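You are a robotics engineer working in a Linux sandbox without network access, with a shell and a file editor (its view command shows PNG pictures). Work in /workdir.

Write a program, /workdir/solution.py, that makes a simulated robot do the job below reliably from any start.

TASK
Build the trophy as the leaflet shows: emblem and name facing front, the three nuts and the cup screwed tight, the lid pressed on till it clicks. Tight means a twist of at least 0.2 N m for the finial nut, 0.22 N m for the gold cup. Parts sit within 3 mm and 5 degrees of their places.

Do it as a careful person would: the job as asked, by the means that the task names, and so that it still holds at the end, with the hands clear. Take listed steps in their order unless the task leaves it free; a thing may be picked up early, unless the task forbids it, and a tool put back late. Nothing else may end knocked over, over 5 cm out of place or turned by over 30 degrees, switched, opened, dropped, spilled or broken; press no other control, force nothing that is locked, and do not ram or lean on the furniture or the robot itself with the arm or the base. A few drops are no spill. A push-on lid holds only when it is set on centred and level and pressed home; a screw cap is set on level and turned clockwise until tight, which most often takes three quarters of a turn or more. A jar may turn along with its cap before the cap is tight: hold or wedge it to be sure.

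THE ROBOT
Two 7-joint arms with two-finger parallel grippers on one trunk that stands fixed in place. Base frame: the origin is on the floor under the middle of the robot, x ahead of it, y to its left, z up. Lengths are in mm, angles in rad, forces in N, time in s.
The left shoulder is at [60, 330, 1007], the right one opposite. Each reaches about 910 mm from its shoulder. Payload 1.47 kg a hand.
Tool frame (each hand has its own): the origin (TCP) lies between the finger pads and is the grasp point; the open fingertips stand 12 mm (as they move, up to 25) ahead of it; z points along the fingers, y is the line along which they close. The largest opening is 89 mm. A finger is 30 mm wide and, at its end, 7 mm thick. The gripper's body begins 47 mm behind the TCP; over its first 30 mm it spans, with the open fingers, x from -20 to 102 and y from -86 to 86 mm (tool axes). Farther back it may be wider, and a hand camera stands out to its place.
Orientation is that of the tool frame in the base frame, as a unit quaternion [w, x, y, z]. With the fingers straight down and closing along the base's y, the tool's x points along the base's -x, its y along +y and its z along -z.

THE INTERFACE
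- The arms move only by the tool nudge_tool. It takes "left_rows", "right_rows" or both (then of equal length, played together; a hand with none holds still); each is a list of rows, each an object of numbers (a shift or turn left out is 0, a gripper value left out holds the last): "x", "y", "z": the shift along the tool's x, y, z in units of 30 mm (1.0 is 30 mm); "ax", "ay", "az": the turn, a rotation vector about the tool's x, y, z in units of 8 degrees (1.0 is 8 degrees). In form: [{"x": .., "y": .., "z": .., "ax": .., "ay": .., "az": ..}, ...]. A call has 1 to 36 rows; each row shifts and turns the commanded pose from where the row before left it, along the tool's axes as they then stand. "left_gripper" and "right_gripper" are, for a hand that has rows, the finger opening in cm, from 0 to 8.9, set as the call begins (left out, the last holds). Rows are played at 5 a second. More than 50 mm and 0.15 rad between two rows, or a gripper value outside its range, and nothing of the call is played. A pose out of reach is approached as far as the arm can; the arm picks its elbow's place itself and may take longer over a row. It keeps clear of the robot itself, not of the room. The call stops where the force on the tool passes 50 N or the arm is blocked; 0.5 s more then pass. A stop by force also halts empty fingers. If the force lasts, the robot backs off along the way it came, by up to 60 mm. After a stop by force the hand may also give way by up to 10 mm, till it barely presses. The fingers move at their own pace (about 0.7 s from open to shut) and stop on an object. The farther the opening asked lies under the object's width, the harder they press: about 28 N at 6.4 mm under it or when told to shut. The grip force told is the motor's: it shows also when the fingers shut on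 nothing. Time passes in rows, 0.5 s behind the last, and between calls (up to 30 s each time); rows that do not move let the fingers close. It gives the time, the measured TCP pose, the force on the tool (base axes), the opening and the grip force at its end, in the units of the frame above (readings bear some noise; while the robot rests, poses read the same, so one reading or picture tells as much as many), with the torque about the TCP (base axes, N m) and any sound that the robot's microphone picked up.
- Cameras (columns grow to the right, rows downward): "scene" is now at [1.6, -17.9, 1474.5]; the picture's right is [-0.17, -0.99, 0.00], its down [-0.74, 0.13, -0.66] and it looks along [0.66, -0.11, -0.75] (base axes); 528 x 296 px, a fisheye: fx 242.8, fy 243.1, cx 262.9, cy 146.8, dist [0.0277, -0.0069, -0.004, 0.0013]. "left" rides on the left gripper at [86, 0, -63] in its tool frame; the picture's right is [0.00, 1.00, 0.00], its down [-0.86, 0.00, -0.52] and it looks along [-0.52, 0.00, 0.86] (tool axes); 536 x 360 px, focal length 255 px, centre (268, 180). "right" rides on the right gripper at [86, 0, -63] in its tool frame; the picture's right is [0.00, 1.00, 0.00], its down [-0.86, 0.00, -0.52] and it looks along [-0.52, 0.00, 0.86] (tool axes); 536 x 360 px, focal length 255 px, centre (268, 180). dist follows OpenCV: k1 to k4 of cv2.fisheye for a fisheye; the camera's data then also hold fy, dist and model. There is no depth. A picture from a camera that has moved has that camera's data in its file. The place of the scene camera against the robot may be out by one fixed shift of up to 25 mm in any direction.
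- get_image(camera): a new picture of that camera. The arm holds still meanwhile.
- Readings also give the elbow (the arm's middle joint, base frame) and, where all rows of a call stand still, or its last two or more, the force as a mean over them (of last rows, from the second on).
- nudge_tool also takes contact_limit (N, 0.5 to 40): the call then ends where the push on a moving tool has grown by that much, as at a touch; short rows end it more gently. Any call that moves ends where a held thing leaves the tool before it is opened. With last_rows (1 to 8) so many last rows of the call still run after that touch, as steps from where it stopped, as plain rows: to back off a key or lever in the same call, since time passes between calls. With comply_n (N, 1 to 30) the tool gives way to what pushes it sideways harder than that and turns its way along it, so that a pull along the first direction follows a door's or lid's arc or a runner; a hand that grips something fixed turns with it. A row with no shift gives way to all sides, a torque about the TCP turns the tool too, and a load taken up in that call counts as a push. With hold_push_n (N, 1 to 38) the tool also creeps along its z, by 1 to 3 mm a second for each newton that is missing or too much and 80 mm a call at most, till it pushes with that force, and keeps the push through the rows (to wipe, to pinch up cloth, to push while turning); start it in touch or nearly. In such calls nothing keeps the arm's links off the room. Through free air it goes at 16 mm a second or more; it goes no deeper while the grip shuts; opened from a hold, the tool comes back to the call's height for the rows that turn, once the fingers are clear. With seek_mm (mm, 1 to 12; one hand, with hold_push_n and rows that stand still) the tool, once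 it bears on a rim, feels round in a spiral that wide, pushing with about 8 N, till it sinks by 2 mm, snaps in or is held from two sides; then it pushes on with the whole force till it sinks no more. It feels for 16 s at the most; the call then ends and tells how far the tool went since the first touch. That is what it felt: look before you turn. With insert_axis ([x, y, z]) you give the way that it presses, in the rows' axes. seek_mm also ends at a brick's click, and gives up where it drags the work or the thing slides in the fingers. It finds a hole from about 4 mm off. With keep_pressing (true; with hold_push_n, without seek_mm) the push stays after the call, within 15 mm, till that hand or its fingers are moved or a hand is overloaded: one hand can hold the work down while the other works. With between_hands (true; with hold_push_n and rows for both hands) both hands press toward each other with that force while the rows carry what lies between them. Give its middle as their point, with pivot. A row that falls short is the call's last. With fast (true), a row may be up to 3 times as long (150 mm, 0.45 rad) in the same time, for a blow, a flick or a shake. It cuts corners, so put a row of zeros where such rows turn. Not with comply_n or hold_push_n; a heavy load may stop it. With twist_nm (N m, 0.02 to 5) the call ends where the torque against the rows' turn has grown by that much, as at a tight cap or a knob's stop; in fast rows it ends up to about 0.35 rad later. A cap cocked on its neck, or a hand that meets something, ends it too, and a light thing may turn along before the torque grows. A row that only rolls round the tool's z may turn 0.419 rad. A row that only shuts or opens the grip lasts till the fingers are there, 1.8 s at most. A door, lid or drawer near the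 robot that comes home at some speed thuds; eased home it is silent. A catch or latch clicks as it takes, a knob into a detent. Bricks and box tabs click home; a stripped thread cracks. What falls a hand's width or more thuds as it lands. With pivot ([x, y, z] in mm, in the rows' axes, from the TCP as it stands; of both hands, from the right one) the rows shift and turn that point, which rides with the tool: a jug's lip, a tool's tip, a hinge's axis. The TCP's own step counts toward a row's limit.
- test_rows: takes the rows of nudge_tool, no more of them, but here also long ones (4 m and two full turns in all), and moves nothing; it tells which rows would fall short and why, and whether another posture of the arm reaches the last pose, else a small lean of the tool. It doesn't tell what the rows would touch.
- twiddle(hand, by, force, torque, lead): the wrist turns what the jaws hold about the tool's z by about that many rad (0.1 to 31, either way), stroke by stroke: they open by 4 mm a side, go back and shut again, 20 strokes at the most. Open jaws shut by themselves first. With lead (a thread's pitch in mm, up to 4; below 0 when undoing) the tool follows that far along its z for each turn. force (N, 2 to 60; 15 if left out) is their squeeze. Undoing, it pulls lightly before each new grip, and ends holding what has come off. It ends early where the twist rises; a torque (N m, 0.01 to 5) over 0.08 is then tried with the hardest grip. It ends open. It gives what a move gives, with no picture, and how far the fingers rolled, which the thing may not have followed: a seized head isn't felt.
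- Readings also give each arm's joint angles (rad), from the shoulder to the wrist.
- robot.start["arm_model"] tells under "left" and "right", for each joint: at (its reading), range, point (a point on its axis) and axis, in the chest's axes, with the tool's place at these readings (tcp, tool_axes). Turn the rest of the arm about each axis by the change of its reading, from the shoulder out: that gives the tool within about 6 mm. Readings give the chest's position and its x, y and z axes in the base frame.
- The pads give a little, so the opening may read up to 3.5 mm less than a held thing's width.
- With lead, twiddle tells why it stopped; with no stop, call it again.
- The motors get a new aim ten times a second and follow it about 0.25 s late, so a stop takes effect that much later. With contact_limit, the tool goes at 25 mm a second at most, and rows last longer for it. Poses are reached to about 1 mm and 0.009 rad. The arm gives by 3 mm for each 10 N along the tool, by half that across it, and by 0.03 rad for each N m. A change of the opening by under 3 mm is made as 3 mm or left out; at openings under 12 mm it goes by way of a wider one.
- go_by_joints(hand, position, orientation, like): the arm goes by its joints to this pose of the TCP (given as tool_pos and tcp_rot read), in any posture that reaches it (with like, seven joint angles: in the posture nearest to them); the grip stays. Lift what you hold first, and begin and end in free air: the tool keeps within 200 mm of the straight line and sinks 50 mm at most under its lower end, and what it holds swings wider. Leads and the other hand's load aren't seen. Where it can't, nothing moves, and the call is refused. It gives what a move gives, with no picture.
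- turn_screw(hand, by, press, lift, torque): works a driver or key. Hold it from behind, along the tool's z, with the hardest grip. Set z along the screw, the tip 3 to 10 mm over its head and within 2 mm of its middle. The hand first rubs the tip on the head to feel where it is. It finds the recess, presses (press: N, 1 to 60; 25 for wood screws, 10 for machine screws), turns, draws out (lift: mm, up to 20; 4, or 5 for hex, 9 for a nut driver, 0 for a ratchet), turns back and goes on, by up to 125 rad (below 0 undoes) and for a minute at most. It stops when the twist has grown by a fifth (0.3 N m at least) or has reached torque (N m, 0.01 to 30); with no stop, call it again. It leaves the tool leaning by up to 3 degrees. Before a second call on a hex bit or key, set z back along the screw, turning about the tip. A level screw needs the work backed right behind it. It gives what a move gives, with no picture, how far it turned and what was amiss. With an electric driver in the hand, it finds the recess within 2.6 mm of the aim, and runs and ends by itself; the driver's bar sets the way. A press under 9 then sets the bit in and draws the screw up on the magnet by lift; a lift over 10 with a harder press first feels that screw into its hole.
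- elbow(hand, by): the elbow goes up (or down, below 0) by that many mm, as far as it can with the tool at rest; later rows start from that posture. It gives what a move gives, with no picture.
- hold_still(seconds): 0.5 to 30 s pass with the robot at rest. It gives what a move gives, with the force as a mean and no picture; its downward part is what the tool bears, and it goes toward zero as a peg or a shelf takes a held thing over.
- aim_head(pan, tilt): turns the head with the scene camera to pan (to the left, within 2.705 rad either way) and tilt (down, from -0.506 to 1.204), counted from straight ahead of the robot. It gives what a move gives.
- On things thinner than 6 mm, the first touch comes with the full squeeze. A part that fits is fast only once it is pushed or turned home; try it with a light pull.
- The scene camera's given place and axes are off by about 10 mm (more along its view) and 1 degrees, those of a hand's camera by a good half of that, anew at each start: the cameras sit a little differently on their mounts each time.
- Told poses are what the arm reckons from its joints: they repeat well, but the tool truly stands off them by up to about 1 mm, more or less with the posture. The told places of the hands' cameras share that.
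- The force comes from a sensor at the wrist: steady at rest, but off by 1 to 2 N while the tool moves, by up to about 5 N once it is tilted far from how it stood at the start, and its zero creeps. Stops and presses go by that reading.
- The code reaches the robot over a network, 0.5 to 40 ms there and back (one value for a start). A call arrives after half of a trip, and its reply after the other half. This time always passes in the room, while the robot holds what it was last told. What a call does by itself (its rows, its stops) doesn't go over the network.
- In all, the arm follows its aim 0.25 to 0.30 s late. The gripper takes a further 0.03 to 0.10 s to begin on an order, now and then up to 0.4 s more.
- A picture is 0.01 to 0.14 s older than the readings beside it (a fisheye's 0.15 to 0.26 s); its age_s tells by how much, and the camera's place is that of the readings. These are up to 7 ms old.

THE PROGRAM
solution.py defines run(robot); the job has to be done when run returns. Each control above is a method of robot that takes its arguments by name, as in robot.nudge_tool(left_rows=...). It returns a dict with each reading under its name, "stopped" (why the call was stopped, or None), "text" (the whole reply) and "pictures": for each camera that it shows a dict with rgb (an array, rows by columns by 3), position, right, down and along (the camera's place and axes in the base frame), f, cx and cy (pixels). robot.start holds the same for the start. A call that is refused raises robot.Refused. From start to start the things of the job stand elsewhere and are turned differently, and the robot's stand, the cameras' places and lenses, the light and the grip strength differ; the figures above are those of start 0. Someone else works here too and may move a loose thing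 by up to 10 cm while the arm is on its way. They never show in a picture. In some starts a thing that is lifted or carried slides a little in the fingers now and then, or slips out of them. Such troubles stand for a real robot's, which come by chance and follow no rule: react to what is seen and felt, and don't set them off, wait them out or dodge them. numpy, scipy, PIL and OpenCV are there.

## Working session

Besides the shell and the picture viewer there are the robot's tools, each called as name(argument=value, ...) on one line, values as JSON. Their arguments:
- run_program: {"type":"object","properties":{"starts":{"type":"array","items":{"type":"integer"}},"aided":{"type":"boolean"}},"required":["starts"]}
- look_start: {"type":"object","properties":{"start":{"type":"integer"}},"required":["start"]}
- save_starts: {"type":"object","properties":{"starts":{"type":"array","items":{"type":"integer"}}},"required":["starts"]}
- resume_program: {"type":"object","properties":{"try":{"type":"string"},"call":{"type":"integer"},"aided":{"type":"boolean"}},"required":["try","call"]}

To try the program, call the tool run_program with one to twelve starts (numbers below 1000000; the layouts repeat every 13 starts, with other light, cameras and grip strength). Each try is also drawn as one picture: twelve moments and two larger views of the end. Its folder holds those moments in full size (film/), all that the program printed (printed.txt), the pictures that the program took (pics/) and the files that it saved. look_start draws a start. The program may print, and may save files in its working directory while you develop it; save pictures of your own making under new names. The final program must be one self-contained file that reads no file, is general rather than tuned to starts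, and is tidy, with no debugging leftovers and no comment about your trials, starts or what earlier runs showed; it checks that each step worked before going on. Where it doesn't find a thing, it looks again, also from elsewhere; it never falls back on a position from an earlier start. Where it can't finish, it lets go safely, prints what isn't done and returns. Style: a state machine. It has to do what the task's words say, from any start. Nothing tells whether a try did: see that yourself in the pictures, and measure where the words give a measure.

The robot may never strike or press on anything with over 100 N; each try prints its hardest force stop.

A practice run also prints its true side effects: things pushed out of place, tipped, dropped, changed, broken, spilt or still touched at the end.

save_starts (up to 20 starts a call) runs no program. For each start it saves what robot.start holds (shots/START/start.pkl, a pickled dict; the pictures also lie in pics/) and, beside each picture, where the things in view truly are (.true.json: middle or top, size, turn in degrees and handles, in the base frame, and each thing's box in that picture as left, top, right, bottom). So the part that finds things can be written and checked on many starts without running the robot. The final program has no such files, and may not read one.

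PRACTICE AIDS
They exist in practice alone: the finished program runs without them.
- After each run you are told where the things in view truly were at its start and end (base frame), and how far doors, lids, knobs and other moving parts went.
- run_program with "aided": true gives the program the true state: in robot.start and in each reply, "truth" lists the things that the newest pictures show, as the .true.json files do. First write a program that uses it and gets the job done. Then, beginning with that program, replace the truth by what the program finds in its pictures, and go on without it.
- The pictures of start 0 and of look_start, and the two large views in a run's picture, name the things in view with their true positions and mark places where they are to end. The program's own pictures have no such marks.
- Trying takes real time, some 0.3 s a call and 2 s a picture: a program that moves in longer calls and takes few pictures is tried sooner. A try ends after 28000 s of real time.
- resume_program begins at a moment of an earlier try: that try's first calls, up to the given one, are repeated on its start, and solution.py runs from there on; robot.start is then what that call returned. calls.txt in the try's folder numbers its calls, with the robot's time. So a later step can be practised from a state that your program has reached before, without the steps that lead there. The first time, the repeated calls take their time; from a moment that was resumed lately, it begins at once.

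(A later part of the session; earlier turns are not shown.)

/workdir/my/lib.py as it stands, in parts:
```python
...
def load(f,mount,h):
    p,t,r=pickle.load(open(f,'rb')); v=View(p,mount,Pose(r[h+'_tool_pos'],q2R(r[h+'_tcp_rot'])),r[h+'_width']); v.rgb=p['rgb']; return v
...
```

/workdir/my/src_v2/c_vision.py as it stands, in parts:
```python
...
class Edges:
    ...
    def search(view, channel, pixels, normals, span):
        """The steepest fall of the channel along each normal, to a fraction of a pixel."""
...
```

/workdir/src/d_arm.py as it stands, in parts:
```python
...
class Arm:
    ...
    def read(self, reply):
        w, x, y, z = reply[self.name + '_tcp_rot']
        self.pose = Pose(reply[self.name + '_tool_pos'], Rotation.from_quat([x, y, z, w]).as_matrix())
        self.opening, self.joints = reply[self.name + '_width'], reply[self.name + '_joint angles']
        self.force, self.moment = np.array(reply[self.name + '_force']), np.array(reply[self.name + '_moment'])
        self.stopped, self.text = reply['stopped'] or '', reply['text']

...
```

```bash
cd /workdir; tail -qn1 runs/024_start*/log.txt; sed -n '/fetch \[12\]/,/choose \[13\]/p' runs/024_start26/log.txt | cut -c1-210 | tail -42
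```

```text
END real 2895 cpu 48
END real 7950 cpu 131
END real 2521 cpu 420
END real 1036 cpu 85
END real 9375 cpu 135
END real 6247 cpu 137
== fetch [12] right nut [ 591. -244.] az -45 tilt 0 -> rear nut 
326 nu r rows=12 gripp=4.37 > [590.9, -243.8, 821.6] F [-0.1, 0.3, 0.0] Mz -0.01 w 44.0 t 535.2 
327 picture right
    shows nut 0.97/76 at [ 591.2 -243.6  753. ] yaw 0.0 lean 0.0 moved [0.2 0.5 0. ] [([592.0, -243.0, 753.0], -113.0, 0)]
328 nu r rows=1 > [591.6, -242.6, 808.2] F [-0.1, 0.3, 0.0] Mz -0.02 w 44.0 t 536.0 
329 nu r rows=9 conta=5 > [590.7, -243.0, 767.0] F [-0.2, 0.2, -0.1] Mz -0.02 w 44.0 t 538.3 
330 nu r rows=1 gripp=1.77 > [591.5, -243.2, 767.2] F [-0.2, 0.2, -0.1] Mz -0.02 w 25.5 t 540.0 
331 nu r rows=3 > [590.6, -243.1, 806.3] F [-0.2, 0.2, -0.6] Mz -0.01 w 25.5 t 541.1 
== offer [12] 
332 nu r rows=33 > [692.2, -55.5, 923.0] F [0.0, 0.1, -0.7] Mz -0.02 w 25.5 t 549.0 
333 nu r rows=1 > [692.6, -55.4, 916.1] F [-0.2, 0.1, -0.6] Mz -0.01 w 25.5 t 549.7 
== start_thread [12] 
334 nu r rows=17 conta=4 > [692.3, -55.8, 907.1] F [0.2, 0.2, -0.4] Mz -0.03 w 25.5 t 552.2 TOUCH10
335 nu r rows=1 > [692.3, -55.8, 907.1] F [-0.2, 0.2, 1.6] Mz -0.01 w 25.5 t 552.9 
336 nu r rows=12 > [692.2, -55.6, 906.3] F [-4.6, -1.1, 2.5] Mz 0.01 w 25.5 t 556.1 
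337 nu r rows=1 > [692.2, -55.6, 906.3] F [-3.1, 0.3, -4.7] Mz -0.04 w 25.5 t 556.8 
338 nu r rows=1 > [692.2, -55.6, 906.3] F [-4.4, -0.5, 0.1] Mz -0.03 w 25.5 t 557.5 
== wind [12] 
339 nu r rows=16 gripp=3.37 > [692.6, -55.4, 906.8] F [-0.2, 0.0, -0.3] Mz -0.01 w 34.4 t 562.0 
340 nu r rows=16 twist=0.13 gripp=0.57 > [692.1, -55.6, 904.9] F [-4.4, -1.2, 0.3] Mz 0.01 w 25.5 t 566.0 
341 nu r rows=16 gripp=3.37 > [692.9, -55.0, 904.9] F [-0.2, 0.0, 0.1] Mz -0.01 w 33.3 t 570.4 
342 nu r rows=16 twist=0.13 gripp=0.57 > [692.3, -55.4, 903.7] F [-4.4, -1.4, 0.0] Mz 0.01 w 25.5 t 574.3 
343 nu r rows=16 gripp=3.37 > [692.2, -54.4, 903.8] F [-0.5, 0.2, 0.0] Mz -0.01 w 33.7 t 578.7 
344 nu r rows=16 twist=0.13 gripp=0.57 > [692.4, -55.8, 902.5] F [-4.3, -0.8, 0.1] Mz 0.01 w 25.5 t 583.0 
345 nu r rows=16 gripp=3.37 > [692.3, -54.7, 902.7] F [-0.6, 0.4, -0.1] Mz -0.01 w 33.7 t 587.4 
346 nu r rows=16 twist=0.13 gripp=0.57 > [692.1, -55.8, 900.7] F [-5.0, -2.1, -0.1] Mz 0.01 w 25.9 t 591.3 
347 nu r rows=16 gripp=3.37 > [692.6, -55.4, 901.2] F [-0.6, 0.0, -0.2] Mz -0.01 w 34.0 t 595.6 
348 nu r rows=16 twist=0.13 gripp=0.57 > [692.0, -55.7, 899.7] F [-4.6, -2.3, 0.3] Mz -0.01 w 25.9 t 599.6 
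349 nu r rows=16 gripp=3.37 > [692.7, -55.1, 899.5] F [-0.5, 0.4, -0.3] Mz -0.01 w 34.0 t 604.0 
350 nu r rows=16 twist=0.13 gripp=0.57 > [692.5, -55.0, 899.0] F [0.1, 0.0, -0.1] Mz -0.05 w 25.5 t 607.9 
351 nu r rows=16 gripp=3.37 > [692.9, -54.3, 898.5] F [-0.1, 0.2, -0.3] Mz -0.02 w 34.0 t 611.8 
352 nu r rows=16 twist=0.13 gripp=0.57 > [692.9, -55.8, 897.5] F [-1.1, -0.2, -0.1] Mz -0.12 w 25.5 t 615.5 stopped in row 12 (right hand): the torque grew by the amount asked
== tighten [12] 
353 tw r by=2 force=25 torqu=0.32 lead=1.25 > [693.0, -56.1, 897.3] F [-0.3, 0.0, -0.1] Mz -0.01 w 38.5 t 627.5 fingers rolled: 0.175 strokes: 2 stopped: the twist at the wrist rose to the torque asked for
354 nu r rows=1 gripp=3.57 > [693.0, -56.1, 897.3] F [-0.3, 0.1, 0.0] Mz -0.02 w 35.1 t 628.8 
355 nu r rows=2 > [693.6, -56.8, 919.4] F [-0.1, 0.1, -0.5] Mz -0.02 w 35.1 t 629.7 
== inspect [12] 
356 nu r rows=8 gripp=8.9 > [635.0, -54.4, 990.5] F [0.0, 0.4, -0.2] Mz -0.03 w 88.8 t 631.9 
357 picture right
    locate deck 0.82/229 at [634.9 -54.9 897. ] yaw -0.8 lean 0.0 moved [0.2 0.3 0. ] [([635.0, -54.0, 897.0], -91.0, 0)]
    shows nut 1.00/62 at [692.6 -55.8 885.5] yaw 159.2 lean 0.0 moved [ 0.1 -0.1  0. ] [([693.0, -55.0, 886.0], 81.0, 0)]
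== choose [13] real 1435
```

```bash
cd /workdir && sed -n '/start_thread \[12\]/,$p' runs/024_start28/log.txt | grep -v "rows=1[0-9] gripp=3.37" | head -30 | cut -c1-330; grep " tw " runs/024_start28/log.txt | sed 's/.*Mz/Mz/' | cut -c1-260 | sed 's/t [0-9.]* //' | sort | uniq -c | sort -rn | head -12
```

```text
== start_thread [12] 
349 nu r rows=17 conta=4 > [694.1, -55.3, 908.5] F [-0.6, 0.3, 0.6] Mz 0.0 w 25.6 t 623.9 stops so far: 1, the hardest at 50 N TOUCH10
350 nu r rows=1 > [694.1, -55.3, 908.5] F [-0.9, 0.2, 2.3] Mz 0.02 w 25.6 t 624.7 stops so far: 1, the hardest at 50 N
351 nu r rows=12 > [693.7, -54.0, 907.3] F [0.4, 3.0, 2.3] Mz 0.02 w 25.6 t 627.8 stops so far: 1, the hardest at 50 N
352 nu r rows=1 > [693.7, -54.0, 907.3] F [2.3, 4.2, -3.7] Mz 0.03 w 25.6 t 628.5 stops so far: 1, the hardest at 50 N
353 nu r rows=1 > [693.7, -54.0, 907.3] F [1.3, 3.8, 1.0] Mz 0.02 w 25.6 t 629.3 stops so far: 1, the hardest at 50 N
== wind [12] 
355 nu r rows=16 twist=0.13 gripp=0.57 > [693.5, -54.1, 906.7] F [-0.5, 2.3, 0.8] Mz -0.01 w 26.0 t 637.4 stops so far: 1, the hardest at 50 N
357 nu r rows=16 twist=0.13 gripp=0.57 > [693.5, -54.2, 905.5] F [-3.2, 2.1, 2.5] Mz 0.03 w 26.0 t 645.7 stops so far: 1, the hardest at 50 N
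359 nu r rows=16 twist=0.13 gripp=0.57 > [693.7, -54.6, 904.4] F [-2.9, 2.0, 2.5] Mz -0.01 w 26.0 t 653.6 stops so far: 1, the hardest at 50 N
361 nu r rows=16 twist=0.13 gripp=0.57 > [693.7, -54.2, 902.6] F [-0.2, 3.3, 0.7] Mz -0.01 w 25.6 t 662.2 stops so far: 1, the hardest at 50 N
363 nu r rows=16 twist=0.13 gripp=0.57 > [693.4, -54.7, 901.0] F [-5.4, -0.7, 0.6] Mz 0.02 w 25.6 t 670.3 stops so far: 1, the hardest at 50 N
365 nu r rows=16 twist=0.13 gripp=0.57 > [693.5, -54.3, 900.3] F [0.7, 3.0, 2.5] Mz 0.03 w 25.6 t 679.2 stops so far: 1, the hardest at 50 N
367 nu r rows=16 twist=0.13 gripp=0.57 > [693.6, -54.9, 899.3] F [0.4, 1.4, 1.2] Mz -0.04 w 25.6 t 686.5 stops so far: 1, the hardest at 50 N stopped in row 13 (right hand): the torque grew by the amount asked
== tighten [12] 
368 tw r by=2 force=25 torqu=0.32 lead=1.25 > [693.3, -54.0, 898.6] F [-0.4, 0.4, 0.5] Mz 0.0 w 38.7 t 695.5 stops so far: 1, the hardest at 50 N fingers rolled: 2.007 strokes: 2
369 tw r by=2 force=25 torqu=0.32 lead=1.25 > [692.5, -55.9, 898.5] F [-0.2, 0.2, 0.1] Mz 0.0 w 38.4 t 718.6 stops so far: 1, the hardest at 50 N fingers rolled: 2.007 strokes: 2
370 tw r by=2 force=25 torqu=0.32 lead=1.25 > [692.9, -55.3, 898.0] F [-0.4, 0.8, 0.9] Mz -0.01 w 38.0 t 742.8 stops so far: 1, the hardest at 50 N fingers rolled: 2.007 strokes: 2
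371 nu r rows=1 gripp=3.57 > [692.9, -55.3, 898.0] F [-0.4, 0.7, 0.9] Mz 0.0 w 34.8 t 744.1 stops so far: 1, the hardest at 50 N
372 nu r rows=2 > [692.9, -56.2, 920.5] F [-0.5, 0.7, 0.5] Mz 0.01 w 34.8 t 745.2 stops so far: 1, the hardest at 50 N
!! TROUBLE the rear nut is not screwed down tight
== recover [12] 
373 nu r rows=1 gripp=4.48 > [693.1, -55.9, 920.5] F [-0.4, 0.6, 0.6] Mz 0.0 w 44.9 t 746.2 stops so far: 1, the hardest at 50 N
== take_stock [12] 
374 nu r rows=2 > [688.8, -58.0, 954.4] F [-0.4, 0.2, 0.4] Mz 0.0 w 44.9 t 747.2 stops so far: 1, the hardest at 50 N
375 nu r rows=16 gripp=8.9 > [720.2, -399.3, 1010.4] F [-0.5, 1.0, 0.6] Mz -0.07 w 88.8 t 751.9 stops so far: 1, the hardest at 50 N
376 picture right
377 nu r rows=9 gripp=8.9 > [721.1, -139.5, 1010.8] F [-0.7, 0.4, 1.4] Mz -0.04 w 88.8 t 754.4 stops so far: 1, the hardest at 50 N
378 picture right
379 nu r rows=10 gripp=8.9 > [639.2, -230.8, 929.2] F [-0.9, 0.3, 0.8] Mz -0.02 w 88.8 t 758.0 stops so far: 1, the hardest at 50 N
     10 Mz 0.01 w 38.7 stops so far: 1, the hardest at 50 N fingers rolled: 2.007 strokes: 2
      9 Mz 0.0 w 38.7 stops so far: 1, the hardest at 50 N fingers rolled: 2.007 strokes: 2
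      7 Mz 0.02 w 38.7 stops so far: 1, the hardest at 50 N fingers rolled: 2.007 strokes: 2
      7 Mz 0.01 w 39.3 stops so far: 1, the hardest at 50 N fingers rolled: 2.007 strokes: 2
      6 Mz 0.01 w 39.6 stops so far: 1, the hardest at 50 N fingers rolled: 2.007 strokes: 2
      5 Mz 0.01 w 38.4 stops so far: 1, the hardest at 50 N fingers rolled: 2.007 strokes: 3
      4 Mz 0.0 w 39.3 stops so far: 1, the hardest at 50 N fingers rolled: 2.007 strokes: 2
      4 Mz 0.0 w 38.4 stops so far: 1, the hardest at 50 N fingers rolled: 2.007 strokes: 3
      3 Mz 0.02 w 39.3 stops so far: 1, the hardest at 50 N fingers rolled: 2.007 strokes: 2
      3 Mz 0.0 w 39.6 stops so far: 1, the hardest at 50 N fingers rolled: 2.007 strokes: 2
      2 Mz 0.02 w 39.6 stops so far: 1, the hardest at 50 N fingers rolled: 2.007 strokes: 2
      2 Mz 0.02 w 38.4 stops so far: 1, the hardest at 50 N fingers rolled: 2.007 strokes: 3
```

```bash
cd /workdir && sed -i 's/ stops so far: [0-9]*, the hardest at [0-9]* N//' runs/024_start*/log.txt; python3 - <<'E'
import glob,pickle
for d in sorted(glob.glob('runs/02[34]_start*')):
    g=[]
    for f in sorted(glob.glob(d+'/p*.pkl'))[:70]:
        h='left' if 'left' in f else 'right'
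        p,t,r=pickle.load(open(f,'rb'))
        if r[h+'_gripper_force']>5: g.append('%s%.0f/%.0f'%(h[0],r[h+'_width'],r[h+'_gripper_force']))
    print(d[5:],' '.join(g[:9]), ' '.join(x for x in g if x[0]=='r')[:40])
E
grep -n -B7 -A3 "50 N" runs/024_start28/calls.txt | head -5; grep -n -B8 -A3 "force on the tool\|passed" runs/024_start28/log.txt | cut -c1-250 | head -30; grep " tw " runs/024_start{32,36}/log.txt | grep -n "stopped" | cut -c1-250
```

```text
023_start14 l27/27 r26/25 l4/26 l8/28 l8/28 l8/28 r34/22 l35/22 l34/22 r26/25 r34/22
023_start17 l27/28 r26/27 l4/26 l8/28 l35/27 l35/27 l35/28 l27/28 l27/28 r26/27
023_start18 l36/20 r26/20 r26/25 l4/22 l8/25 l36/20 l35/25 l35/24 l34/20 r26/20 r26/25
023_start20 r26/17 r26/21 l4/26 l8/28 l36/22 l36/24 l36/23 l36/23 l36/22 r26/17 r26/21
023_start23 l35/27 r26/26 r26/26
023_start25 r26/28 l4/26 l8/28 l8/28 l8/28 l36/27 l36/28 l36/27 l36/24 r26/28
024_start26 l4/26 l42/28 l8/28 l27/28 l26/27 l27/24 r59/28 r61/27 r59/28 r61/27
024_start28 l4/20 l8/22 l26/22 l26/22 l26/21 
024_start29  
024_start30 l27/22 l4/25 l8/28 l27/28 l27/28 
024_start32 l4/23 l8/25 l26/24 l27/24 l27/20 
024_start36 l4/22 l27/19 l42/24 l8/24 
73-    locate base 0.86/296 at [744.8 -24.7 810.5] yaw -0.3 lean 0.0 moved [-1.   0.3  0. ] 
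74-57 nu r rows=20 gripp=3.2 > [670.0, -23.8, 819.7] F [-0.2, -0.2, 0.0] Mz 0.01 w 32.0 t 131.1 
75-58 picture right
76-    shows base 0.71/354 at [745.9 -26.3 810.5] yaw -0.3 lean 0.0 moved [ 1.1 -1.6  0. ] [([743.0, -25.0, 811.0], -90.0, 0)]
77-59 nu r rows=1 > [671.2, -26.0, 814.8] F [-0.3, -0.4, 0.0] Mz 0.01 w 32.0 t 132.0 
78-60 nu r rows=5 conta=6 > [671.7, -25.8, 794.3] F [-0.3, -0.2, -0.4] Mz 0.01 w 32.0 t 133.6 
79-61 nu r rows=1 gripp=0.5 > [671.9, -25.8, 794.5] F [0.1, 0.0, 0.0] Mz 0.16 w 13.3 t 134.8 
80-62 nu r rows=20 > [602.0, -51.2, 798.4] F [0.9, -0.1, -0.5] Mz -0.03 w 13.3 t 138.6 stopped in row 15 (right hand): the held thing left the tool
81:63 nu r rows=1 > [571.1, -59.2, 800.9] F [-3.8, 1.5, 2.1] Mz -0.03 w 6.0 t 139.7 stopped in row 1 (right hand): the force on the tool passed its limit at 50 N (the readings are from after the stop)
82-64 nu r rows=1 > [563.8, -63.5, 801.8] F [0.7, -0.1, 0.9] Mz 0.02 w 6.0 t 140.4
83-65 nu r rows=1 > [566.3, -65.0, 801.8] F [-0.9, 0.3, 0.7] Mz 0.01 w 5.6 t 141.2
84-66 nu r rows=1 gripp=3.2 > [566.3, -65.2, 801.7] F [-0.6, -0.2, -0.4] Mz 0.01 w 31.6 t 142.3
5:runs/024_start32/log.txt:399 tw r by=2 force=25 torqu=0.32 lead=1.25 > [692.2, -54.9, 901.5] F [-0.3, 0.4, -0.6] Mz 0.0 w 38.8 t 785.1 fingers rolled: 1.344 strokes: 3 stopped: the twist at the wrist rose to the torque asked for
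23:runs/024_start32/log.txt:626 tw r by=2 force=25 torqu=0.32 lead=1.25 > [604.5, -103.3, 901.3] F [-0.3, 1.2, -0.7] Mz 0.0 w 38.4 t 1490.5 fingers rolled: 1.641 strokes: 3 stopped: the twist at the wrist rose to the torque asked for
91:runs/024_start36/log.txt:656 tw r by=2 force=25 torqu=0.32 lead=1.25 > [690.6, -53.7, 901.5] F [1.0, -1.1, 0.8] Mz -0.01 w 39.7 t 1282.3 fingers rolled: 1.012 strokes: 2 stopped: the twist at the wrist rose to the torque asked for
```

```bash
cd /workdir && sed -n '/fetch \[15\]/,$p' runs/024_start26/log.txt | grep -v picture | cut -c1-175 | sed 's/ nu r//' | head -110
```

```text
== fetch [15] right stem [ 612. -296.] az 0 tilt 0 -> stem 
426 rows=12 gripp=4.88 > [611.7, -296.4, 821.0] F [0.0, 0.2, -0.1] Mz 0.0 w 48.5 t 883.3 
    shows stem 0.90/97 at [ 611.6 -295.2  752.9] yaw 0.0 lean 0.0 moved [0.1 0.7 0. ] [([612.0, -295.0, 753.0], -101.0, 0)]
428 rows=1 > [611.8, -294.9, 805.8] F [0.0, 0.0, -0.3] Mz -0.01 w 48.5 t 884.1 
429 rows=8 conta=5 > [611.4, -294.7, 765.2] F [0.0, 0.1, -0.5] Mz -0.01 w 48.5 t 886.2 
430 rows=1 gripp=2.28 > [611.3, -294.6, 765.2] F [-0.1, -0.1, -0.4] Mz -0.01 w 30.3 t 888.1 
431 rows=3 > [611.1, -294.9, 805.7] F [0.0, 0.2, -0.6] Mz -0.01 w 30.3 t 889.3 
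== offer [15] 
432 rows=16 > [634.8, -55.5, 970.8] F [0.3, -0.2, -0.5] Mz 0.0 w 30.3 t 893.2 
433 rows=1 > [634.2, -55.2, 963.8] F [-0.1, -0.2, -0.6] Mz 0.01 w 30.3 t 893.9 
434 rows=1 > [634.3, -55.2, 964.2] F [0.2, 0.1, -0.6] Mz -0.01 w 30.3 t 894.7 
435 rows=1 > [635.4, -54.4, 964.0] F [0.2, 0.1, -0.7] Mz -0.01 w 30.3 t 895.4 
436 rows=1 > [635.1, -55.5, 964.1] F [0.3, 0.1, -0.5] Mz -0.01 w 30.3 t 896.2 
== slide_on [15] 
437 rows=11 conta=5 > [635.1, -55.4, 947.3] F [0.0, 0.2, -0.4] Mz -0.01 w 30.3 t 898.9 
438 rows=1 > [635.0, -55.4, 949.5] F [0.0, 0.0, -0.7] Mz -0.01 w 30.3 t 899.6 
439 rows=13 conta=6 > [635.0, -54.9, 911.9] F [0.0, 0.2, 0.3] Mz -0.01 w 30.3 t 902.8 
440 rows=1 gripp=4.08 > [635.0, -54.9, 911.8] F [0.2, 0.1, -0.3] Mz -0.01 w 40.3 t 903.7 
441 rows=4 > [634.6, -55.1, 970.4] F [0.2, 0.1, -0.6] Mz -0.01 w 40.3 t 905.0 
== inspect [15] 
442 rows=3 gripp=8.9 > [633.9, -55.3, 991.8] F [0.2, 0.1, 0.0] Mz -0.01 w 88.8 t 906.3 
    locate deck 0.79/196 at [635.1 -54.7 897. ] yaw -0.8 lean 0.0 moved [-0.   0.1  0. ] [([635.0, -54.0, 897.0], -91.0, 0)]
    shows stem 0.69/75 at [635.7 -54.5 900.4] yaw 29.2 lean 0.0 moved [0.6 0.3 0. ] [([635.0, -54.0, 897.0], -91.0, 0)]
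== choose [16] real 2333
== fetch [16] right collar [ 675. -383.] az 0 tilt 0 -> collar 
444 rows=14 gripp=4.7 > [675.2, -383.2, 820.1] F [-0.1, 0.0, -0.4] Mz -0.01 w 47.4 t 909.9 
    shows collar 0.95/85 at [ 675.2 -382.8  744.8] yaw 0.0 lean 0.0 moved [0.4 0.4 0. ] [([675.0, -383.0, 745.0], -90.0, 0)]
446 rows=1 > [675.1, -382.1, 806.1] F [-0.2, 0.1, -0.3] Mz -0.01 w 47.4 t 910.9 
447 rows=8 conta=5 > [674.9, -382.0, 765.4] F [0.2, 0.4, -0.3] Mz -0.01 w 47.4 t 913.0 
448 rows=1 gripp=2.1 > [675.0, -382.0, 765.5] F [0.1, 0.1, -0.2] Mz -0.01 w 30.0 t 914.5 
449 rows=3 > [675.3, -382.1, 805.6] F [0.0, 0.3, -0.7] Mz -0.01 w 30.0 t 915.6 
== offer [16] 
450 rows=19 > [634.9, -54.5, 970.2] F [-0.1, 0.3, -0.4] Mz -0.01 w 30.0 t 920.3 
451 rows=1 > [634.8, -55.2, 965.0] F [0.2, 0.1, -0.5] Mz -0.01 w 30.0 t 921.0 
== slide_on [16] 
452 rows=11 conta=5 > [634.9, -54.5, 947.9] F [0.0, 0.1, -0.3] Mz -0.01 w 30.0 t 923.8 
453 rows=1 > [635.0, -54.5, 950.1] F [0.0, 0.3, -0.2] Mz -0.01 w 30.0 t 924.5 
454 rows=5 conta=6 > [635.1, -54.1, 938.4] F [-0.1, 0.4, 1.1] Mz -0.01 w 30.0 t 926.0 
455 rows=1 gripp=3.9 > [635.1, -54.3, 937.2] F [0.0, 0.0, -0.3] Mz -0.01 w 38.9 t 927.0 
456 rows=3 > [634.3, -54.3, 969.2] F [0.1, 0.1, -0.5] Mz -0.02 w 38.9 t 928.1 
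== inspect [16] 
457 rows=3 gripp=8.9 > [633.8, -55.0, 991.6] F [0.5, 0.2, -0.2] Mz -0.01 w 88.4 t 929.8 
    locate deck 0.80/197 at [635.  -54.8 897. ] yaw -0.8 lean 0.0 moved [-0.1 -0.1  0. ] [([635.0, -54.0, 897.0], -91.0, 0)]
    shows collar 0.95/82 at [635.8 -54.2 918.1] yaw 29.2 lean 0.0 moved [0.8 0.6 0. ] [([635.0, -54.0, 897.0], -91.0, 0)]
== choose [17] real 2367
== fetch [17] right cup [ 862. -427.] az -24 tilt 32 -> [ 716. -510.] 
459 rows=15 gripp=7.88 > [858.0, -425.8, 870.3] F [0.1, -0.2, 0.5] Mz 0.01 w 78.4 t 933.7 
    shows cup 0.94/215 at [ 861.8 -427.9  773. ] yaw 20.8 lean 0.0 moved [ 0.  -0.7  0. ] [([862.0, -428.0, 773.0], -69.0, 0)]
461 rows=1 > [858.4, -426.3, 856.5] F [0.0, 0.1, 0.6] Mz -0.01 w 78.4 t 934.7 
462 rows=9 conta=5 > [858.3, -426.1, 815.5] F [0.3, 0.1, 0.8] Mz -0.02 w 78.4 t 937.0 
463 rows=1 gripp=5.28 > [858.2, -425.9, 815.4] F [0.2, 0.2, 0.7] Mz -0.02 w 58.8 t 938.9 
464 rows=3 > [858.4, -426.3, 855.0] F [0.0, 0.2, -0.6] Mz -0.03 w 58.8 t 940.2 
== set_down [17] 
465 rows=11 > [712.8, -506.4, 869.9] F [-0.2, 0.0, -0.2] Mz 0.0 w 58.8 t 943.0 
    check_hold cup 0.91/116 at [ 715.2 -508.8  825.3] yaw 0.1 lean 0.7 moved [-1.   1.  -2.2] [([716.0, -510.0, 827.0], -90.0, 0)]
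467 rows=2 > [713.1, -507.3, 841.1] F [0.0, 0.4, -0.5] Mz -0.02 w 58.8 t 944.0 
468 rows=12 conta=4 > [713.7, -507.0, 815.5] F [-0.5, 0.1, 0.9] Mz 0.0 w 58.8 t 946.8 TOUCH11
469 rows=1 gripp=7.88 > [713.7, -507.0, 815.5] F [-0.2, 0.0, 0.9] Mz 0.01 w 78.4 t 947.7 
470 rows=4 > [713.1, -507.1, 869.8] F [-0.2, 0.0, 0.5] Mz 0.0 w 78.4 t 949.0 
    shows cup 0.94/214 at [ 716.7 -510.2  773. ] yaw 0.0 lean 0.0 moved [-0.1 -0.1  0. ] [([717.0, -510.0, 773.0], -90.0, 0)]
== choose [17] real 2394
== fetch [17] right cup [ 717. -510.] az 60 tilt 0 -> cup 
472 rows=15 gripp=7.88 > [717.0, -509.4, 861.0] F [-0.1, 0.1, -0.2] Mz -0.01 w 78.4 t 952.7 
    shows cup 0.86/215 at [ 716.9 -509.5  773. ] yaw -0.3 lean 0.0 moved [0.2 0.7 0. ] [([717.0, -510.0, 773.0], -90.0, 0)]
474 rows=2 > [716.8, -510.3, 845.4] F [0.1, 0.4, 0.0] Mz -0.01 w 78.4 t 953.7 
475 rows=8 conta=5 > [717.1, -510.4, 805.6] F [-0.2, 0.4, -0.2] Mz 0.0 w 78.4 t 955.9 
476 rows=1 gripp=5.28 > [717.1, -510.3, 805.7] F [-0.2, 0.3, -0.1] Mz -0.01 w 60.7 t 957.5 
477 rows=3 > [716.7, -509.4, 845.2] F [0.0, 0.2, -1.5] Mz -0.02 w 60.7 t 958.7 
== offer [17] 
478 rows=20 > [636.4, -55.9, 1010.6] F [0.3, 0.0, -1.4] Mz 0.0 w 60.7 t 963.4 
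    check_hold cup 0.53/152 at [636.5 -56.3 976.8] yaw 32.9 lean 0.2 moved [ 0.  -0.6 -1.1] 
480 rows=1 > [635.2, -56.2, 1004.9] F [0.0, 0.2, -1.4] Mz -0.01 w 60.7 t 964.2 
481 rows=1 > [635.4, -54.7, 1004.5] F [-0.2, 0.0, -1.4] Mz -0.01 w 60.7 t 964.9 
482 rows=1 > [635.5, -56.1, 1004.2] F [0.0, 0.0, -1.5] Mz -0.01 w 60.7 t 965.7 
483 rows=1 > [634.4, -55.0, 1004.8] F [0.1, 0.0, -1.2] Mz -0.02 w 60.7 t 966.4 
== start_thread [17] 
484 rows=17 conta=4 > [634.9, -54.5, 993.9] F [1.2, 1.8, -1.1] Mz -0.01 w 60.7 t 969.4 TOUCH12
485 rows=1 > [634.9, -54.5, 993.9] F [1.6, 2.9, 0.4] Mz -0.02 w 60.7 t 970.1 
486 rows=10 > [634.9, -54.8, 993.2] F [-0.1, 0.9, 2.2] Mz 0.0 w 60.7 t 972.7 
487 rows=1 > [634.9, -54.8, 993.2] F [0.9, 1.2, -6.7] Mz -0.06 w 60.7 t 973.4 
488 rows=1 > [634.9, -54.8, 993.2] F [-1.1, 0.2, -2.7] Mz -0.06 w 60.7 t 974.1 
== wind [17] 
489 rows=13 gripp=7.78 > [634.9, -55.5, 992.4] F [0.1, 0.3, -0.7] Mz -0.01 w 78.1 t 977.6 
490 rows=11 twist=0.13 gripp=4.08 > [635.1, -54.1, 993.3] F [-0.4, 2.7, 1.0] Mz -0.04 w 60.7 t 981.2 
491 rows=13 gripp=7.78 > [634.9, -55.7, 992.2] F [-0.1, 0.2, -0.6] Mz -0.01 w 78.1 t 984.7 
492 rows=11 twist=0.13 gripp=4.08 > [635.0, -54.0, 991.7] F [-1.0, 2.5, -0.2] Mz -0.02 w 60.7 t 987.6 
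493 rows=13 gripp=7.78 > [634.5, -55.7, 991.6] F [-0.1, 0.3, -0.6] Mz -0.02 w 78.1 t 991.1 
494 rows=11 twist=0.13 gripp=4.08 > [635.5, -53.8, 991.1] F [-0.1, 2.8, -0.4] Mz 0.03 w 60.7 t 994.6 
495 rows=13 gripp=7.78 > [634.9, -55.1, 992.7] F [-0.2, 0.2, 0.5] Mz -0.02 w 78.1 t 998.0 
496 rows=11 twist=0.13 gripp=4.08 > [635.3, -54.2, 990.6] F [-1.4, 2.8, 2.4] Mz 0.02 w 60.7 t 1001.1 
497 rows=13 gripp=7.78 > [634.7, -55.2, 989.6] F [-0.1, 0.2, -0.7] Mz -0.01 w 78.1 t 1005.4 
498 rows=11 twist=0.13 gripp=4.08 > [635.1, -54.3, 989.2] F [-0.8, 2.2, -0.4] Mz -0.02 w 60.7 t 1008.5 
499 rows=13 gripp=7.78 > [635.5, -56.1, 989.2] F [0.2, 0.2, -0.8] Mz -0.01 w 78.1 t 1012.0 
500 rows=11 twist=0.13 gripp=4.08 > [634.7, -54.7, 988.8] F [-1.9, 0.6, -0.4] Mz -0.05 w 60.7 t 1015.0 
501 rows=13 gripp=7.78 > [635.4, -55.3, 989.2] F [0.0, 0.1, 0.0] Mz 0.0 w 78.1 t 1018.3 
502 rows=11 twist=0.13 gripp=4.08 > [634.7, -54.6, 988.0] F [1.1, 2.1, -0.4] Mz -0.01 w 60.7 t 1021.4 stopped in row 11 (right hand): the torque grew by the amount asked
== tighten [17] 
503 rows=1 gripp=6.88 > [634.7, -54.7, 988.0] F [-0.1, 0.3, -0.4] Mz -0.01 w 68.8 t 1022.4 
504 rows=1 gripp=4.08 > [634.7, -54.6, 988.2] F [-2.2, -0.6, 0.3] Mz -0.06 w 60.7 t 1023.3 
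505 rows=1 > [634.7, -54.6, 988.2] F [-0.8, 0.2, -0.3] Mz -0.03 w 60.7 t 1024.0 
506 rows=1 > [634.7, -54.6, 988.2] F [-1.6, -0.5, 0.6] Mz 0.03 w 60.7 t 1024.8 
507 rows=1 > [634.7, -54.6, 988.2] F [-0.9, -0.3, -0.3] Mz -0.05 w 60.7 t 1025.5 
508 rows=1 > [634.7, -54.6, 988.1] F [-1.6, -0.9, 1.2] Mz 0.03 w 60.7 t 1026.2 
509 rows=1 > [634.7, -54.6, 988.1] F [0.0, 0.1, -0.3] Mz -0.06 w 60.7 t 1027.0 
510 rows=1 > [634.7, -54.6, 988.1] F [1.8, 0.8, -0.5] Mz -0.01 w 60.7 t 1027.7 
511 rows=1 > [634.7, -54.6, 988.1] F [-0.1, 0.2, 1.0] Mz 0.04 w 60.7 t 1028.4 
512 rows=1 > [634.7, -54.6, 988.1] F [-1.7, 0.0, -0.3] Mz -0.06 w 60.7 t 1029.2 
513 rows=1 > [634.7, -54.6, 988.1] F [1.5, 1.1, -0.5] Mz -0.03 w 60.7 t 1029.9 
514 rows=1 > [634.8, -54.6, 988.1] F [-1.4, 0.0, 0.0] Mz 0.03 w 60.7 t 1030.6 
515 rows=1 > [634.7, -54.6, 988.1] F [1.6, 0.6, -0.4] Mz 0.02 w 60.7 t 1031.4 
```

```bash
cd /workdir && sed -n '/^516 /,$p' runs/024_start26/log.txt | grep -v picture | cut -c1-175 | sed 's/ nu r//' | awk '/^5[123][0-9] rows=1 >/{printf "%s ", $(NF-4); next} {print}'; sed -n '/== drag/,/== choose/p' runs/024_start28/log.txt | cut -c1-150 | tail -n +13 | head -30
```

```text
-0.04 0.03 -0.04 -0.06 0.03 -0.01 0.03 0.02 -0.02 -0.01 -0.04 0.01 0.66 529 rows=1 gripp=7.78 > [634.9, -54.6, 988.0] F [-0.1, 0.1, -0.4] Mz -0.02 w 78.1 t 1041.8 
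530 rows=2 > [634.9, -54.4, 1009.2] F [-0.2, 0.2, -0.4] Mz -0.02 w 78.1 t 1042.8 
== inspect [17] 
531 rows=20 gripp=8.9 > [635.3, -54.8, 1049.5] F [0.7, 0.3, -0.1] Mz 0.0 w 88.8 t 1047.5 
    locate deck 0.86/125 at [635.  -55.1 897. ] yaw -0.8 lean 0.0 moved [ 0.  -0.3  0. ] [([635.0, -54.0, 897.0], -91.0, 0)]
    shows cup 0.50/214 at [635.9 -54.1 956. ] yaw 33.9 lean 0.0 moved [0.8 1.1 0. ] [([635.0, -54.0, 956.0], -91.0, 0)]
== choose [18] real 2809
== fetch [18] right lid [ 745. -378.] az 0 tilt 0 -> lid 
533 rows=17 gripp=3.26 > [745.2, -377.0, 839.1] F [-0.3, 0.1, 0.3] Mz -0.02 w 32.9 t 1051.7 
    shows lid 1.00/141 at [ 745.3 -377.5  758.5] yaw 0.0 lean 0.0 moved [0.5 0.3 0. ] [([746.0, -378.0, 758.0], -119.0, 0)]
535 rows=2 > [745.1, -377.4, 822.7] F [-0.1, 0.1, -0.3] Mz -0.02 w 32.9 t 1052.7 
536 rows=8 conta=5 > [744.7, -377.3, 783.4] F [0.0, 0.2, -0.1] Mz -0.01 w 32.9 t 1054.8 
537 rows=1 gripp=0.66 > [744.7, -377.2, 783.5] F [0.2, 0.2, 0.1] Mz -0.01 w 14.4 t 1056.0 
538 rows=3 > [745.0, -377.2, 823.8] F [0.0, 0.2, -0.5] Mz -0.01 w 14.4 t 1057.3 
== offer [18] 
539 rows=24 > [634.6, -55.2, 1046.9] F [-0.2, 0.2, -1.0] Mz -0.01 w 14.4 t 1063.1 
540 rows=1 > [634.6, -55.3, 1041.4] F [-0.1, 0.2, -0.5] Mz -0.01 w 14.4 t 1063.9 
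== press [18] 
541 rows=17 conta=5 > [635.0, -55.0, 1028.4] F [-0.2, 0.1, 0.2] Mz -0.01 w 14.4 t 1067.9 TOUCH17
542 rows=1 > [635.0, -55.0, 1028.3] F [-0.3, 0.0, 5.0] Mz -0.01 w 14.4 t 1068.6 
543 rows=1 > [635.1, -55.1, 1028.2] F [-0.7, 0.3, 9.0] Mz -0.01 w 14.4 t 1069.3 
544 rows=1 > [635.2, -55.0, 1028.0] F [-0.3, -0.7, 13.4] Mz -0.02 w 14.4 t 1070.1 
545 rows=1 > [634.8, -55.2, 1027.1] F [-0.5, 0.1, 16.1] Mz -0.01 w 14.4 t 1070.8 
546 rows=1 > [635.0, -55.0, 1026.8] F [-2.5, -0.8, 21.4] Mz -0.02 w 14.4 t 1071.5 
547 rows=1 > [634.4, -55.0, 1025.7] F [-1.2, 0.2, 23.9] Mz -0.03 w 14.4 t 1072.3 heard: snap
548 rows=2 > [634.6, -54.9, 1025.8] F [2.5, 1.9, 0.1] Mz -0.02 w 14.4 t 1073.2 
549 rows=1 gripp=2.46 > [633.9, -55.9, 1024.7] F [0.0, 0.3, -0.2] Mz -0.01 w 24.4 t 1074.2 
550 rows=2 > [634.2, -55.7, 1049.9] F [-0.1, 0.1, -0.5] Mz -0.02 w 24.4 t 1075.1 
== inspect [18] 
551 rows=3 gripp=8.9 > [634.1, -55.5, 1081.2] F [0.3, 0.0, -0.3] Mz -0.01 w 88.8 t 1076.4 
    locate deck 0.85/137 at [635.3 -55.5 897. ] yaw -0.8 lean 0.0 moved [ 0.3 -0.4  0. ] [([635.0, -54.0, 897.0], -91.0, 0)]
    shows lid 0.96/139 at [ 636.1  -54.3 1002.7] yaw 29.2 lean 0.0 moved [0.8 1.2 0. ] 
== park [19] 
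553 rows=12 > [439.5, -330.6, 1039.9] F [-0.4, 0.3, -0.5] Mz -0.01 w 88.8 t 1079.5 
END real 2895 cpu 48
63 nu r rows=1 > [571.1, -59.2, 800.9] F [-3.8, 1.5, 2.1] Mz -0.03 w 6.0 t 139.7 stopped in row 1 (right hand): the force on the tool passed its limit
64 nu r rows=1 > [563.8, -63.5, 801.8] F [0.7, -0.1, 0.9] Mz 0.02 w 6.0 t 140.4
65 nu r rows=1 > [566.3, -65.0, 801.8] F [-0.9, 0.3, 0.7] Mz 0.01 w 5.6 t 141.2
66 nu r rows=1 gripp=3.2 > [566.3, -65.2, 801.7] F [-0.6, -0.2, -0.4] Mz 0.01 w 31.6 t 142.3
67 nu r rows=2 > [566.0, -65.2, 827.4] F [-0.2, -0.1, -0.2] Mz 0.01 w 31.6 t 143.3
68 nu r rows=3 > [566.3, -65.0, 882.6] F [-0.1, -0.3, -0.1] Mz 0.0 w 31.6 t 144.6
69 nu r rows=16 gripp=8.9 > [641.3, -59.5, 941.6] F [-0.6, 0.3, 0.5] Mz -0.02 w 88.8 t 148.3
70 picture right
    locate base 0.85/320 at [649.  -49.9 810.5] yaw -0.2 lean 0.0 moved [8.8 9.3 0. ] 
== choose [0] real 280
== drag [0] 
71 nu r rows=1 gripp=8.9 > [650.7, -51.3, 941.0] F [-0.3, -0.4, 0.2] Mz 0.01 w 88.8 t 149.2
72 picture right
    locate base 0.86/296 at [648.8 -49.8 810.5] yaw -0.1 lean 0.0 moved [-0.2  0.1  0. ] 
73 nu r rows=20 gripp=3.2 > [575.1, -50.0, 820.3] F [-0.6, -0.2, 0.2] Mz 0.01 w 32.0 t 154.1
74 picture right
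    shows base 0.73/347 at [649.3 -51.2 810.5] yaw -0.1 lean 0.0 moved [ 0.5 -1.4  0. ] [([647.0, -50.0, 811.0], -90.0, 0)]
75 nu r rows=1 > [574.9, -51.4, 814.3] F [0.1, 0.0, -0.1] Mz 0.01 w 32.0 t 154.9
76 nu r rows=5 conta=6 > [575.6, -51.1, 794.5] F [0.0, -0.2, 0.1] Mz 0.01 w 32.0 t 156.5
77 nu r rows=1 gripp=0.5 > [575.6, -51.2, 794.6] F [0.1, -0.2, 0.2] Mz 0.09 w 13.3 t 157.7
78 nu r rows=3 > [566.7, -55.7, 795.7] F [9.1, 2.3, 0.0] Mz 0.31 w 13.3 t 158.8
79 nu r rows=1 > [561.4, -57.7, 796.3] F [10.8, 2.9, -0.4] Mz 0.24 w 13.3 t 159.6
80 nu r rows=1 > [561.5, -57.7, 796.3] F [9.2, 1.4, -0.4] Mz 0.21 w 13.3 t 160.4
81 nu r rows=1 > [561.8, -57.6, 796.3] F [0.7, -0.2, 0.0] Mz 0.07 w 13.3 t 161.1
82 nu r rows=1 gripp=3.2 > [561.7, -57.6, 796.3] F [-0.5, -0.2, -0.3] Mz 0.01 w 32.0 t 162.1
83 nu r rows=2 > [561.9, -58.0, 821.0] F [-0.4, -0.5, -0.7] Mz 0.01 w 32.0 t 163.1
84 nu r rows=4 > [561.1, -57.9, 894.7] F [-0.3, -0.3, -0.3] Mz 0.0 w 32.0 t 164.5
85 nu r rows=16 gripp=8.9 > [636.2, -56.3, 941.0] F [-1.0, -0.2, 0.4] Mz -0.02 w 88.8 t 168.5
86 picture right
    locate base 0.87/297 at [635.1 -55.1 810.5] yaw 0.1 lean 0.0 moved [-0.4  1.5  0. ] [([633.0, -55.0, 811.0], -90.0, 0)]
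```

View /workdir/runs/024_start26/film.png

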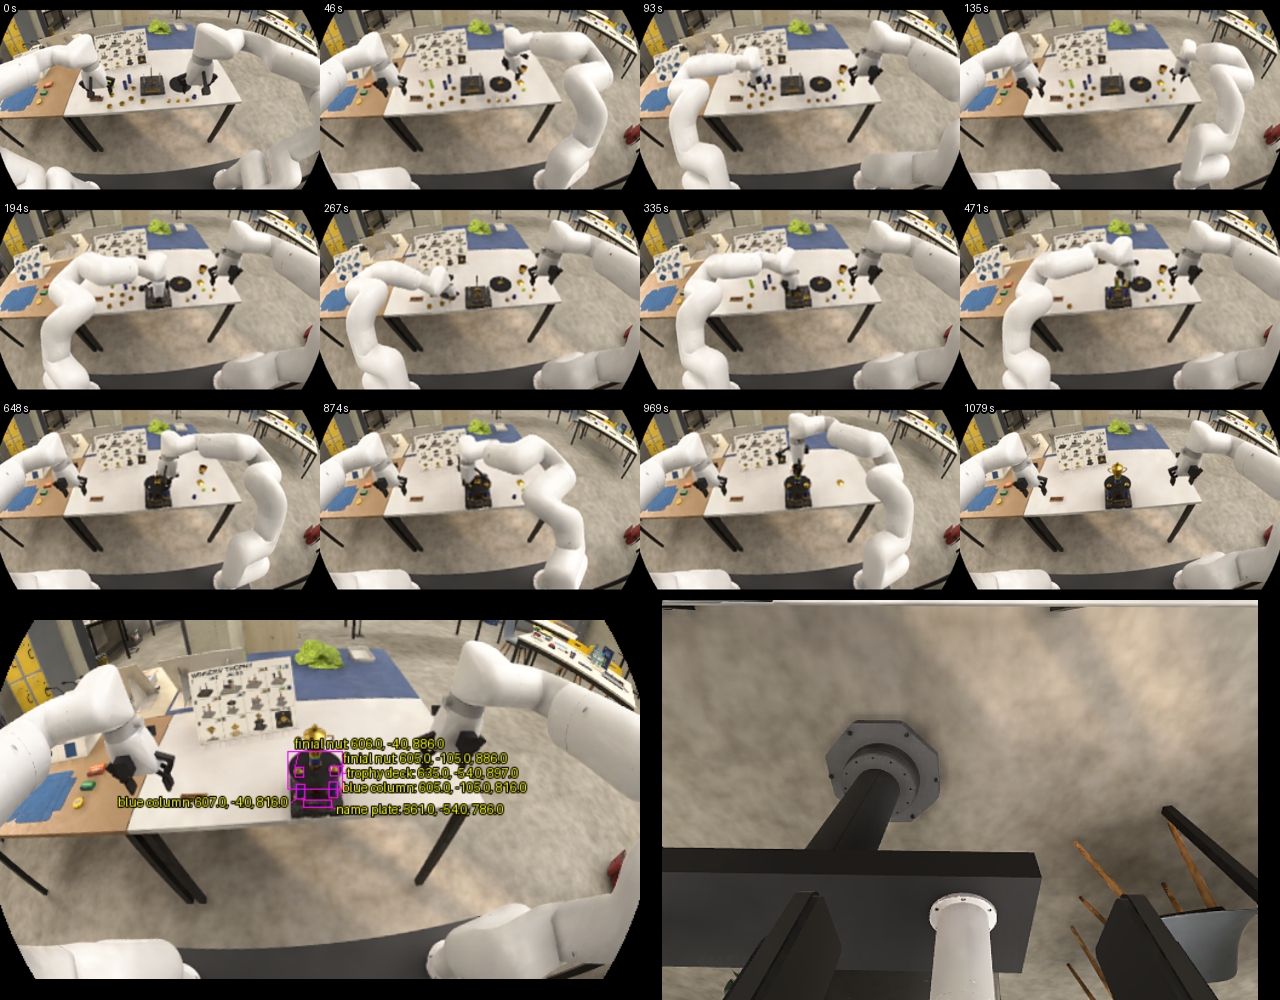

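```bash
cd /workdir && for s in 29 30 36; do echo "-- $s carries $(grep -c '== fetch' runs/024_start$s/log.txt)"; grep -B5 "left the fingers" runs/024_start$s/log.txt | grep -v "^--\|picture\|check_hold" | cut -c1-150 | sed 's/ nu [lr]//; s/F \[.*Mz [-0-9.]* //; s/stopped in row/row/; s/(.* hand): the held thing left the tool/LEFT/' | paste -sd'|' | sed 's/!! TROUBLE the [a-z ]* left the fingers|*/\n/g'; done
```

```text
-- 29 carries 27
45 rows=8 conta=5 > [597.6, -144.1, 768.3] w 43.9 t 109.7 |46 rows=1 gripp=1.77 > [597.7, -144.2, 768.3] w 26.0 t 110.6 |47 rows=3 > [598.1, -144.4, 807.4] w 26.0 t 111.8 |== set_down [0] |48 rows=14 > [597.4, -144.6, 850.2] w 17.2 t 112.9 row 3 LEFT|
151 rows=9 conta=5 > [631.2, 409.3, 786.1] w 22.3 t 297.1 |152 rows=1 gripp=0.0 > [631.1, 409.4, 786.2] w 3.9 t 298.3 |153 rows=3 > [630.9, 409.8, 826.6] w 3.9 t 299.5 |== offer [0] |154 rows=22 > [620.9, 342.6, 880.2] w 0.0 t 301.3 row 6 LEFT|

-- 30 carries 10
200 rows=9 conta=5 > [742.7, 107.7, 809.6] w 44.5 t 356.6 |201 rows=1 gripp=1.8 > [742.4, 106.8, 809.9] w 26.9 t 358.3 |202 rows=3 > [742.2, 106.7, 849.9] w 26.9 t 359.5 |== offer [6] |203 rows=12 > [711.2, 59.0, 910.7] w 17.6 t 361.1 row 6 LEFT|

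-- 36 carries 37
58 rows=8 conta=5 > [585.9, -166.1, 768.1] w 43.7 t 124.7 |59 rows=1 gripp=1.77 > [585.8, -166.2, 768.1] w 26.0 t 126.3 |60 rows=3 > [585.5, -165.4, 808.0] w 26.0 t 127.5 |== set_down [0] |61 rows=16 > [597.4, -347.0, 853.2] w 17.1 t 130.1 row 10 LEFT|
477 rows=9 conta=5 > [627.1, -400.1, 767.6] w 43.1 t 795.5 |478 rows=1 gripp=1.77 > [627.0, -400.1, 767.5] w 25.7 t 797.2 |479 rows=3 > [626.5, -400.6, 807.1] w 25.7 t 798.3 |== offer [12] |480 rows=26 > [634.7, -360.9, 886.4] w 17.7 t 800.5 heard: thud row 7 (right hand): the held thing left t|
1219 rows=8 conta=5 > [569.0, -262.5, 768.2] w 43.7 t 2223.2 |1220 rows=1 gripp=1.77 > [569.0, -262.4, 768.2] w 27.3 t 2224.3 |1221 rows=3 > [568.5, -262.9, 808.4] w 27.3 t 2225.5 |== offer [13] |1222 rows=36 > [569.0, -262.8, 814.4] w 17.7 t 2226.5 row 1 LEFT|
    shows nut 0.58/67 at [ 610.  -254.4  753. ] yaw 0.0 lean 0.0 moved [6.8 0.2 0. ] [([602.0, -254.0, 753.0], 108.0, 87)]|1255 rows=2 > [609.9, -254.0, 807.9] w 43.1 t 2282.9 |1256 rows=9 conta=5 > [609.8, -254.0, 768.2] w 43.1 t 2285.2 |1257 rows=1 gripp=1.77 > [609.8, -254.0, 768.0] w 27.9 t 2286.3 |1258 rows=3 > [610.0, -254.3, 808.3] w 17.1 t 2287.5 row 3 LEFT|
1454 rows=8 conta=5 > [567.6, -245.9, 768.5] w 43.7 t 2621.5 |1455 rows=1 gripp=1.77 > [567.5, -245.9, 768.4] w 27.3 t 2622.7 |1456 rows=3 > [568.0, -245.7, 808.2] w 27.3 t 2624.1 |== offer [13] |1457 rows=21 > [568.5, -244.9, 912.4] w 17.7 t 2626.0 heard: thud row 6 (right hand): the held thing left th|
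```

```bash
cd /workdir && sed -n '/name plate left the fingers/,$p' runs/024_start29/log.txt | grep -A9 -m1 "== fetch" | cut -c1-170; cat my/pv.py
```

```text
== fetch [0] left name plate in its holder [633. 410.] az 108 tilt 0 -> name plate 
184 nu l rows=21 gripp=2.22 > [633.0, 409.5, 840.5] F [-0.3, -0.2, 0.4] Mz 0.0 w 21.6 t 366.6 
185 picture left
    shows name plate in its holder 0.69/166 at [632.1 408.1 760. ] yaw 21.6 lean 0.0 moved [-0.7 -1.6  0. ] [([627.0, 407.0, 763.0], -68.0, 19)]
186 nu l rows=1 > [632.7, 408.4, 826.1] F [-0.5, 0.0, 0.6] Mz -0.01 w 21.6 t 367.7 
187 nu l rows=8 conta=5 > [632.8, 407.3, 803.3] F [-0.8, -0.1, 1.2] Mz 0.0 w 22.1 t 369.6 TOUCH7
!! TROUBLE the fingers met something on their way down to the name plate in its holder
== recover [0] 
188 nu l rows=1 gripp=3.21 > [632.8, 407.3, 803.2] F [-0.4, -0.3, 0.6] Mz 0.0 w 31.5 t 370.5 
== take_stock [0] 
import sys,glob,pickle,cv2,numpy as np
# usage: pv.py run scale cols n...
run,sc,cols=sys.argv[1],float(sys.argv[2]),int(sys.argv[3]); ims=[]
for n in sys.argv[4:]:
    f=glob.glob(f'/workdir/runs/{run}*/p{int(n):04d}_*.pkl')[0]
    im=cv2.resize(pickle.load(open(f,'rb'))[0]['rgb'][...,::-1],None,fx=sc,fy=sc,interpolation=cv2.INTER_AREA if sc<1 else cv2.INTER_CUBIC); cv2.putText(im,n,(4,16),0,0.5,(0,0,255),1); ims.append(im)
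while len(ims)%cols: ims.append(ims[0]*0)
cv2.imwrite('/workdir/my/v.png',np.vstack([np.hstack(ims[i:i+cols]) for i in range(0,len(ims),cols)]))
```

```bash
cd /workdir && grep -B1 "shows nut" runs/024_start36/log.txt | grep -B1 ", 87)" | grep picture | head -4; python3 - <<'E'
import pickle,glob,cv2,numpy as np
def crop(run,n,c,half=45,sc=3):
    p,t,r=pickle.load(open(glob.glob(f'runs/{run}/p{n:04d}_*')[0],'rb'))
    d=np.array(c)-p['position']; u=p['cx']+p['f']*(d@p['right'])/(d@p['along']); v=p['cy']+p['f']*(d@p['down'])/(d@p['along'])
    return cv2.resize(cv2.getRectSubPix(p['rgb'],(2*half,2*half),(u,v)),(270,270),interpolation=cv2.INTER_CUBIC)[...,::-1]
import re
ims=[]
L=open('runs/024_start36/log.txt').read().split('\n')
for i,l in enumerate(L):
    m=re.search(r'shows nut.*\[\(\[([^\]]*)\], \S+, 8\d\)',l)
    if m and len(ims)<4 and i%2: ims.append(crop('024_start36',int(L[i-1].split()[0]),eval(m.group(1)),35))
ims=ims[:3]
ims.append(crop('024_start36',int([L[i-1].split()[0] for i,l in enumerate(L) if 'shows nut' in l][0]),(585,-165,753),35))
ims.append(crop('024_start29',185,(627,407,760),110))
for n in sorted(int(f.split('/p')[-1][:4]) for f in glob.glob('runs/024_start29/p01[5-7]*left*'))[1:4]: ims.append(crop('024_start29',n,(627,407,760),60))
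cv2.imwrite('my/v.png',np.vstack([np.hstack(ims[:4]),np.hstack(ims[4:8])]))
p,t,r=pickle.load(open('runs/024_start29/p0185_left.pkl','rb')); print(t[0])
E
```

```text
1254 picture rightTraceback (most recent call last):
  File "<stdin>", line 16, in <module>
    return _nx.concatenate(arrs, 0, dtype=dtype, casting=casting)
           ~~~~~~~~~~~~~~~^^^^^^^^^^^^^^^^^^^^^^^^^^^^^^^^^^^^^^^
ValueError: all the input array dimensions except for the concatenation axis must match exactly, but along dimension 1, the array at index 0 has size 1080 and the array at index 1 has size 540
```

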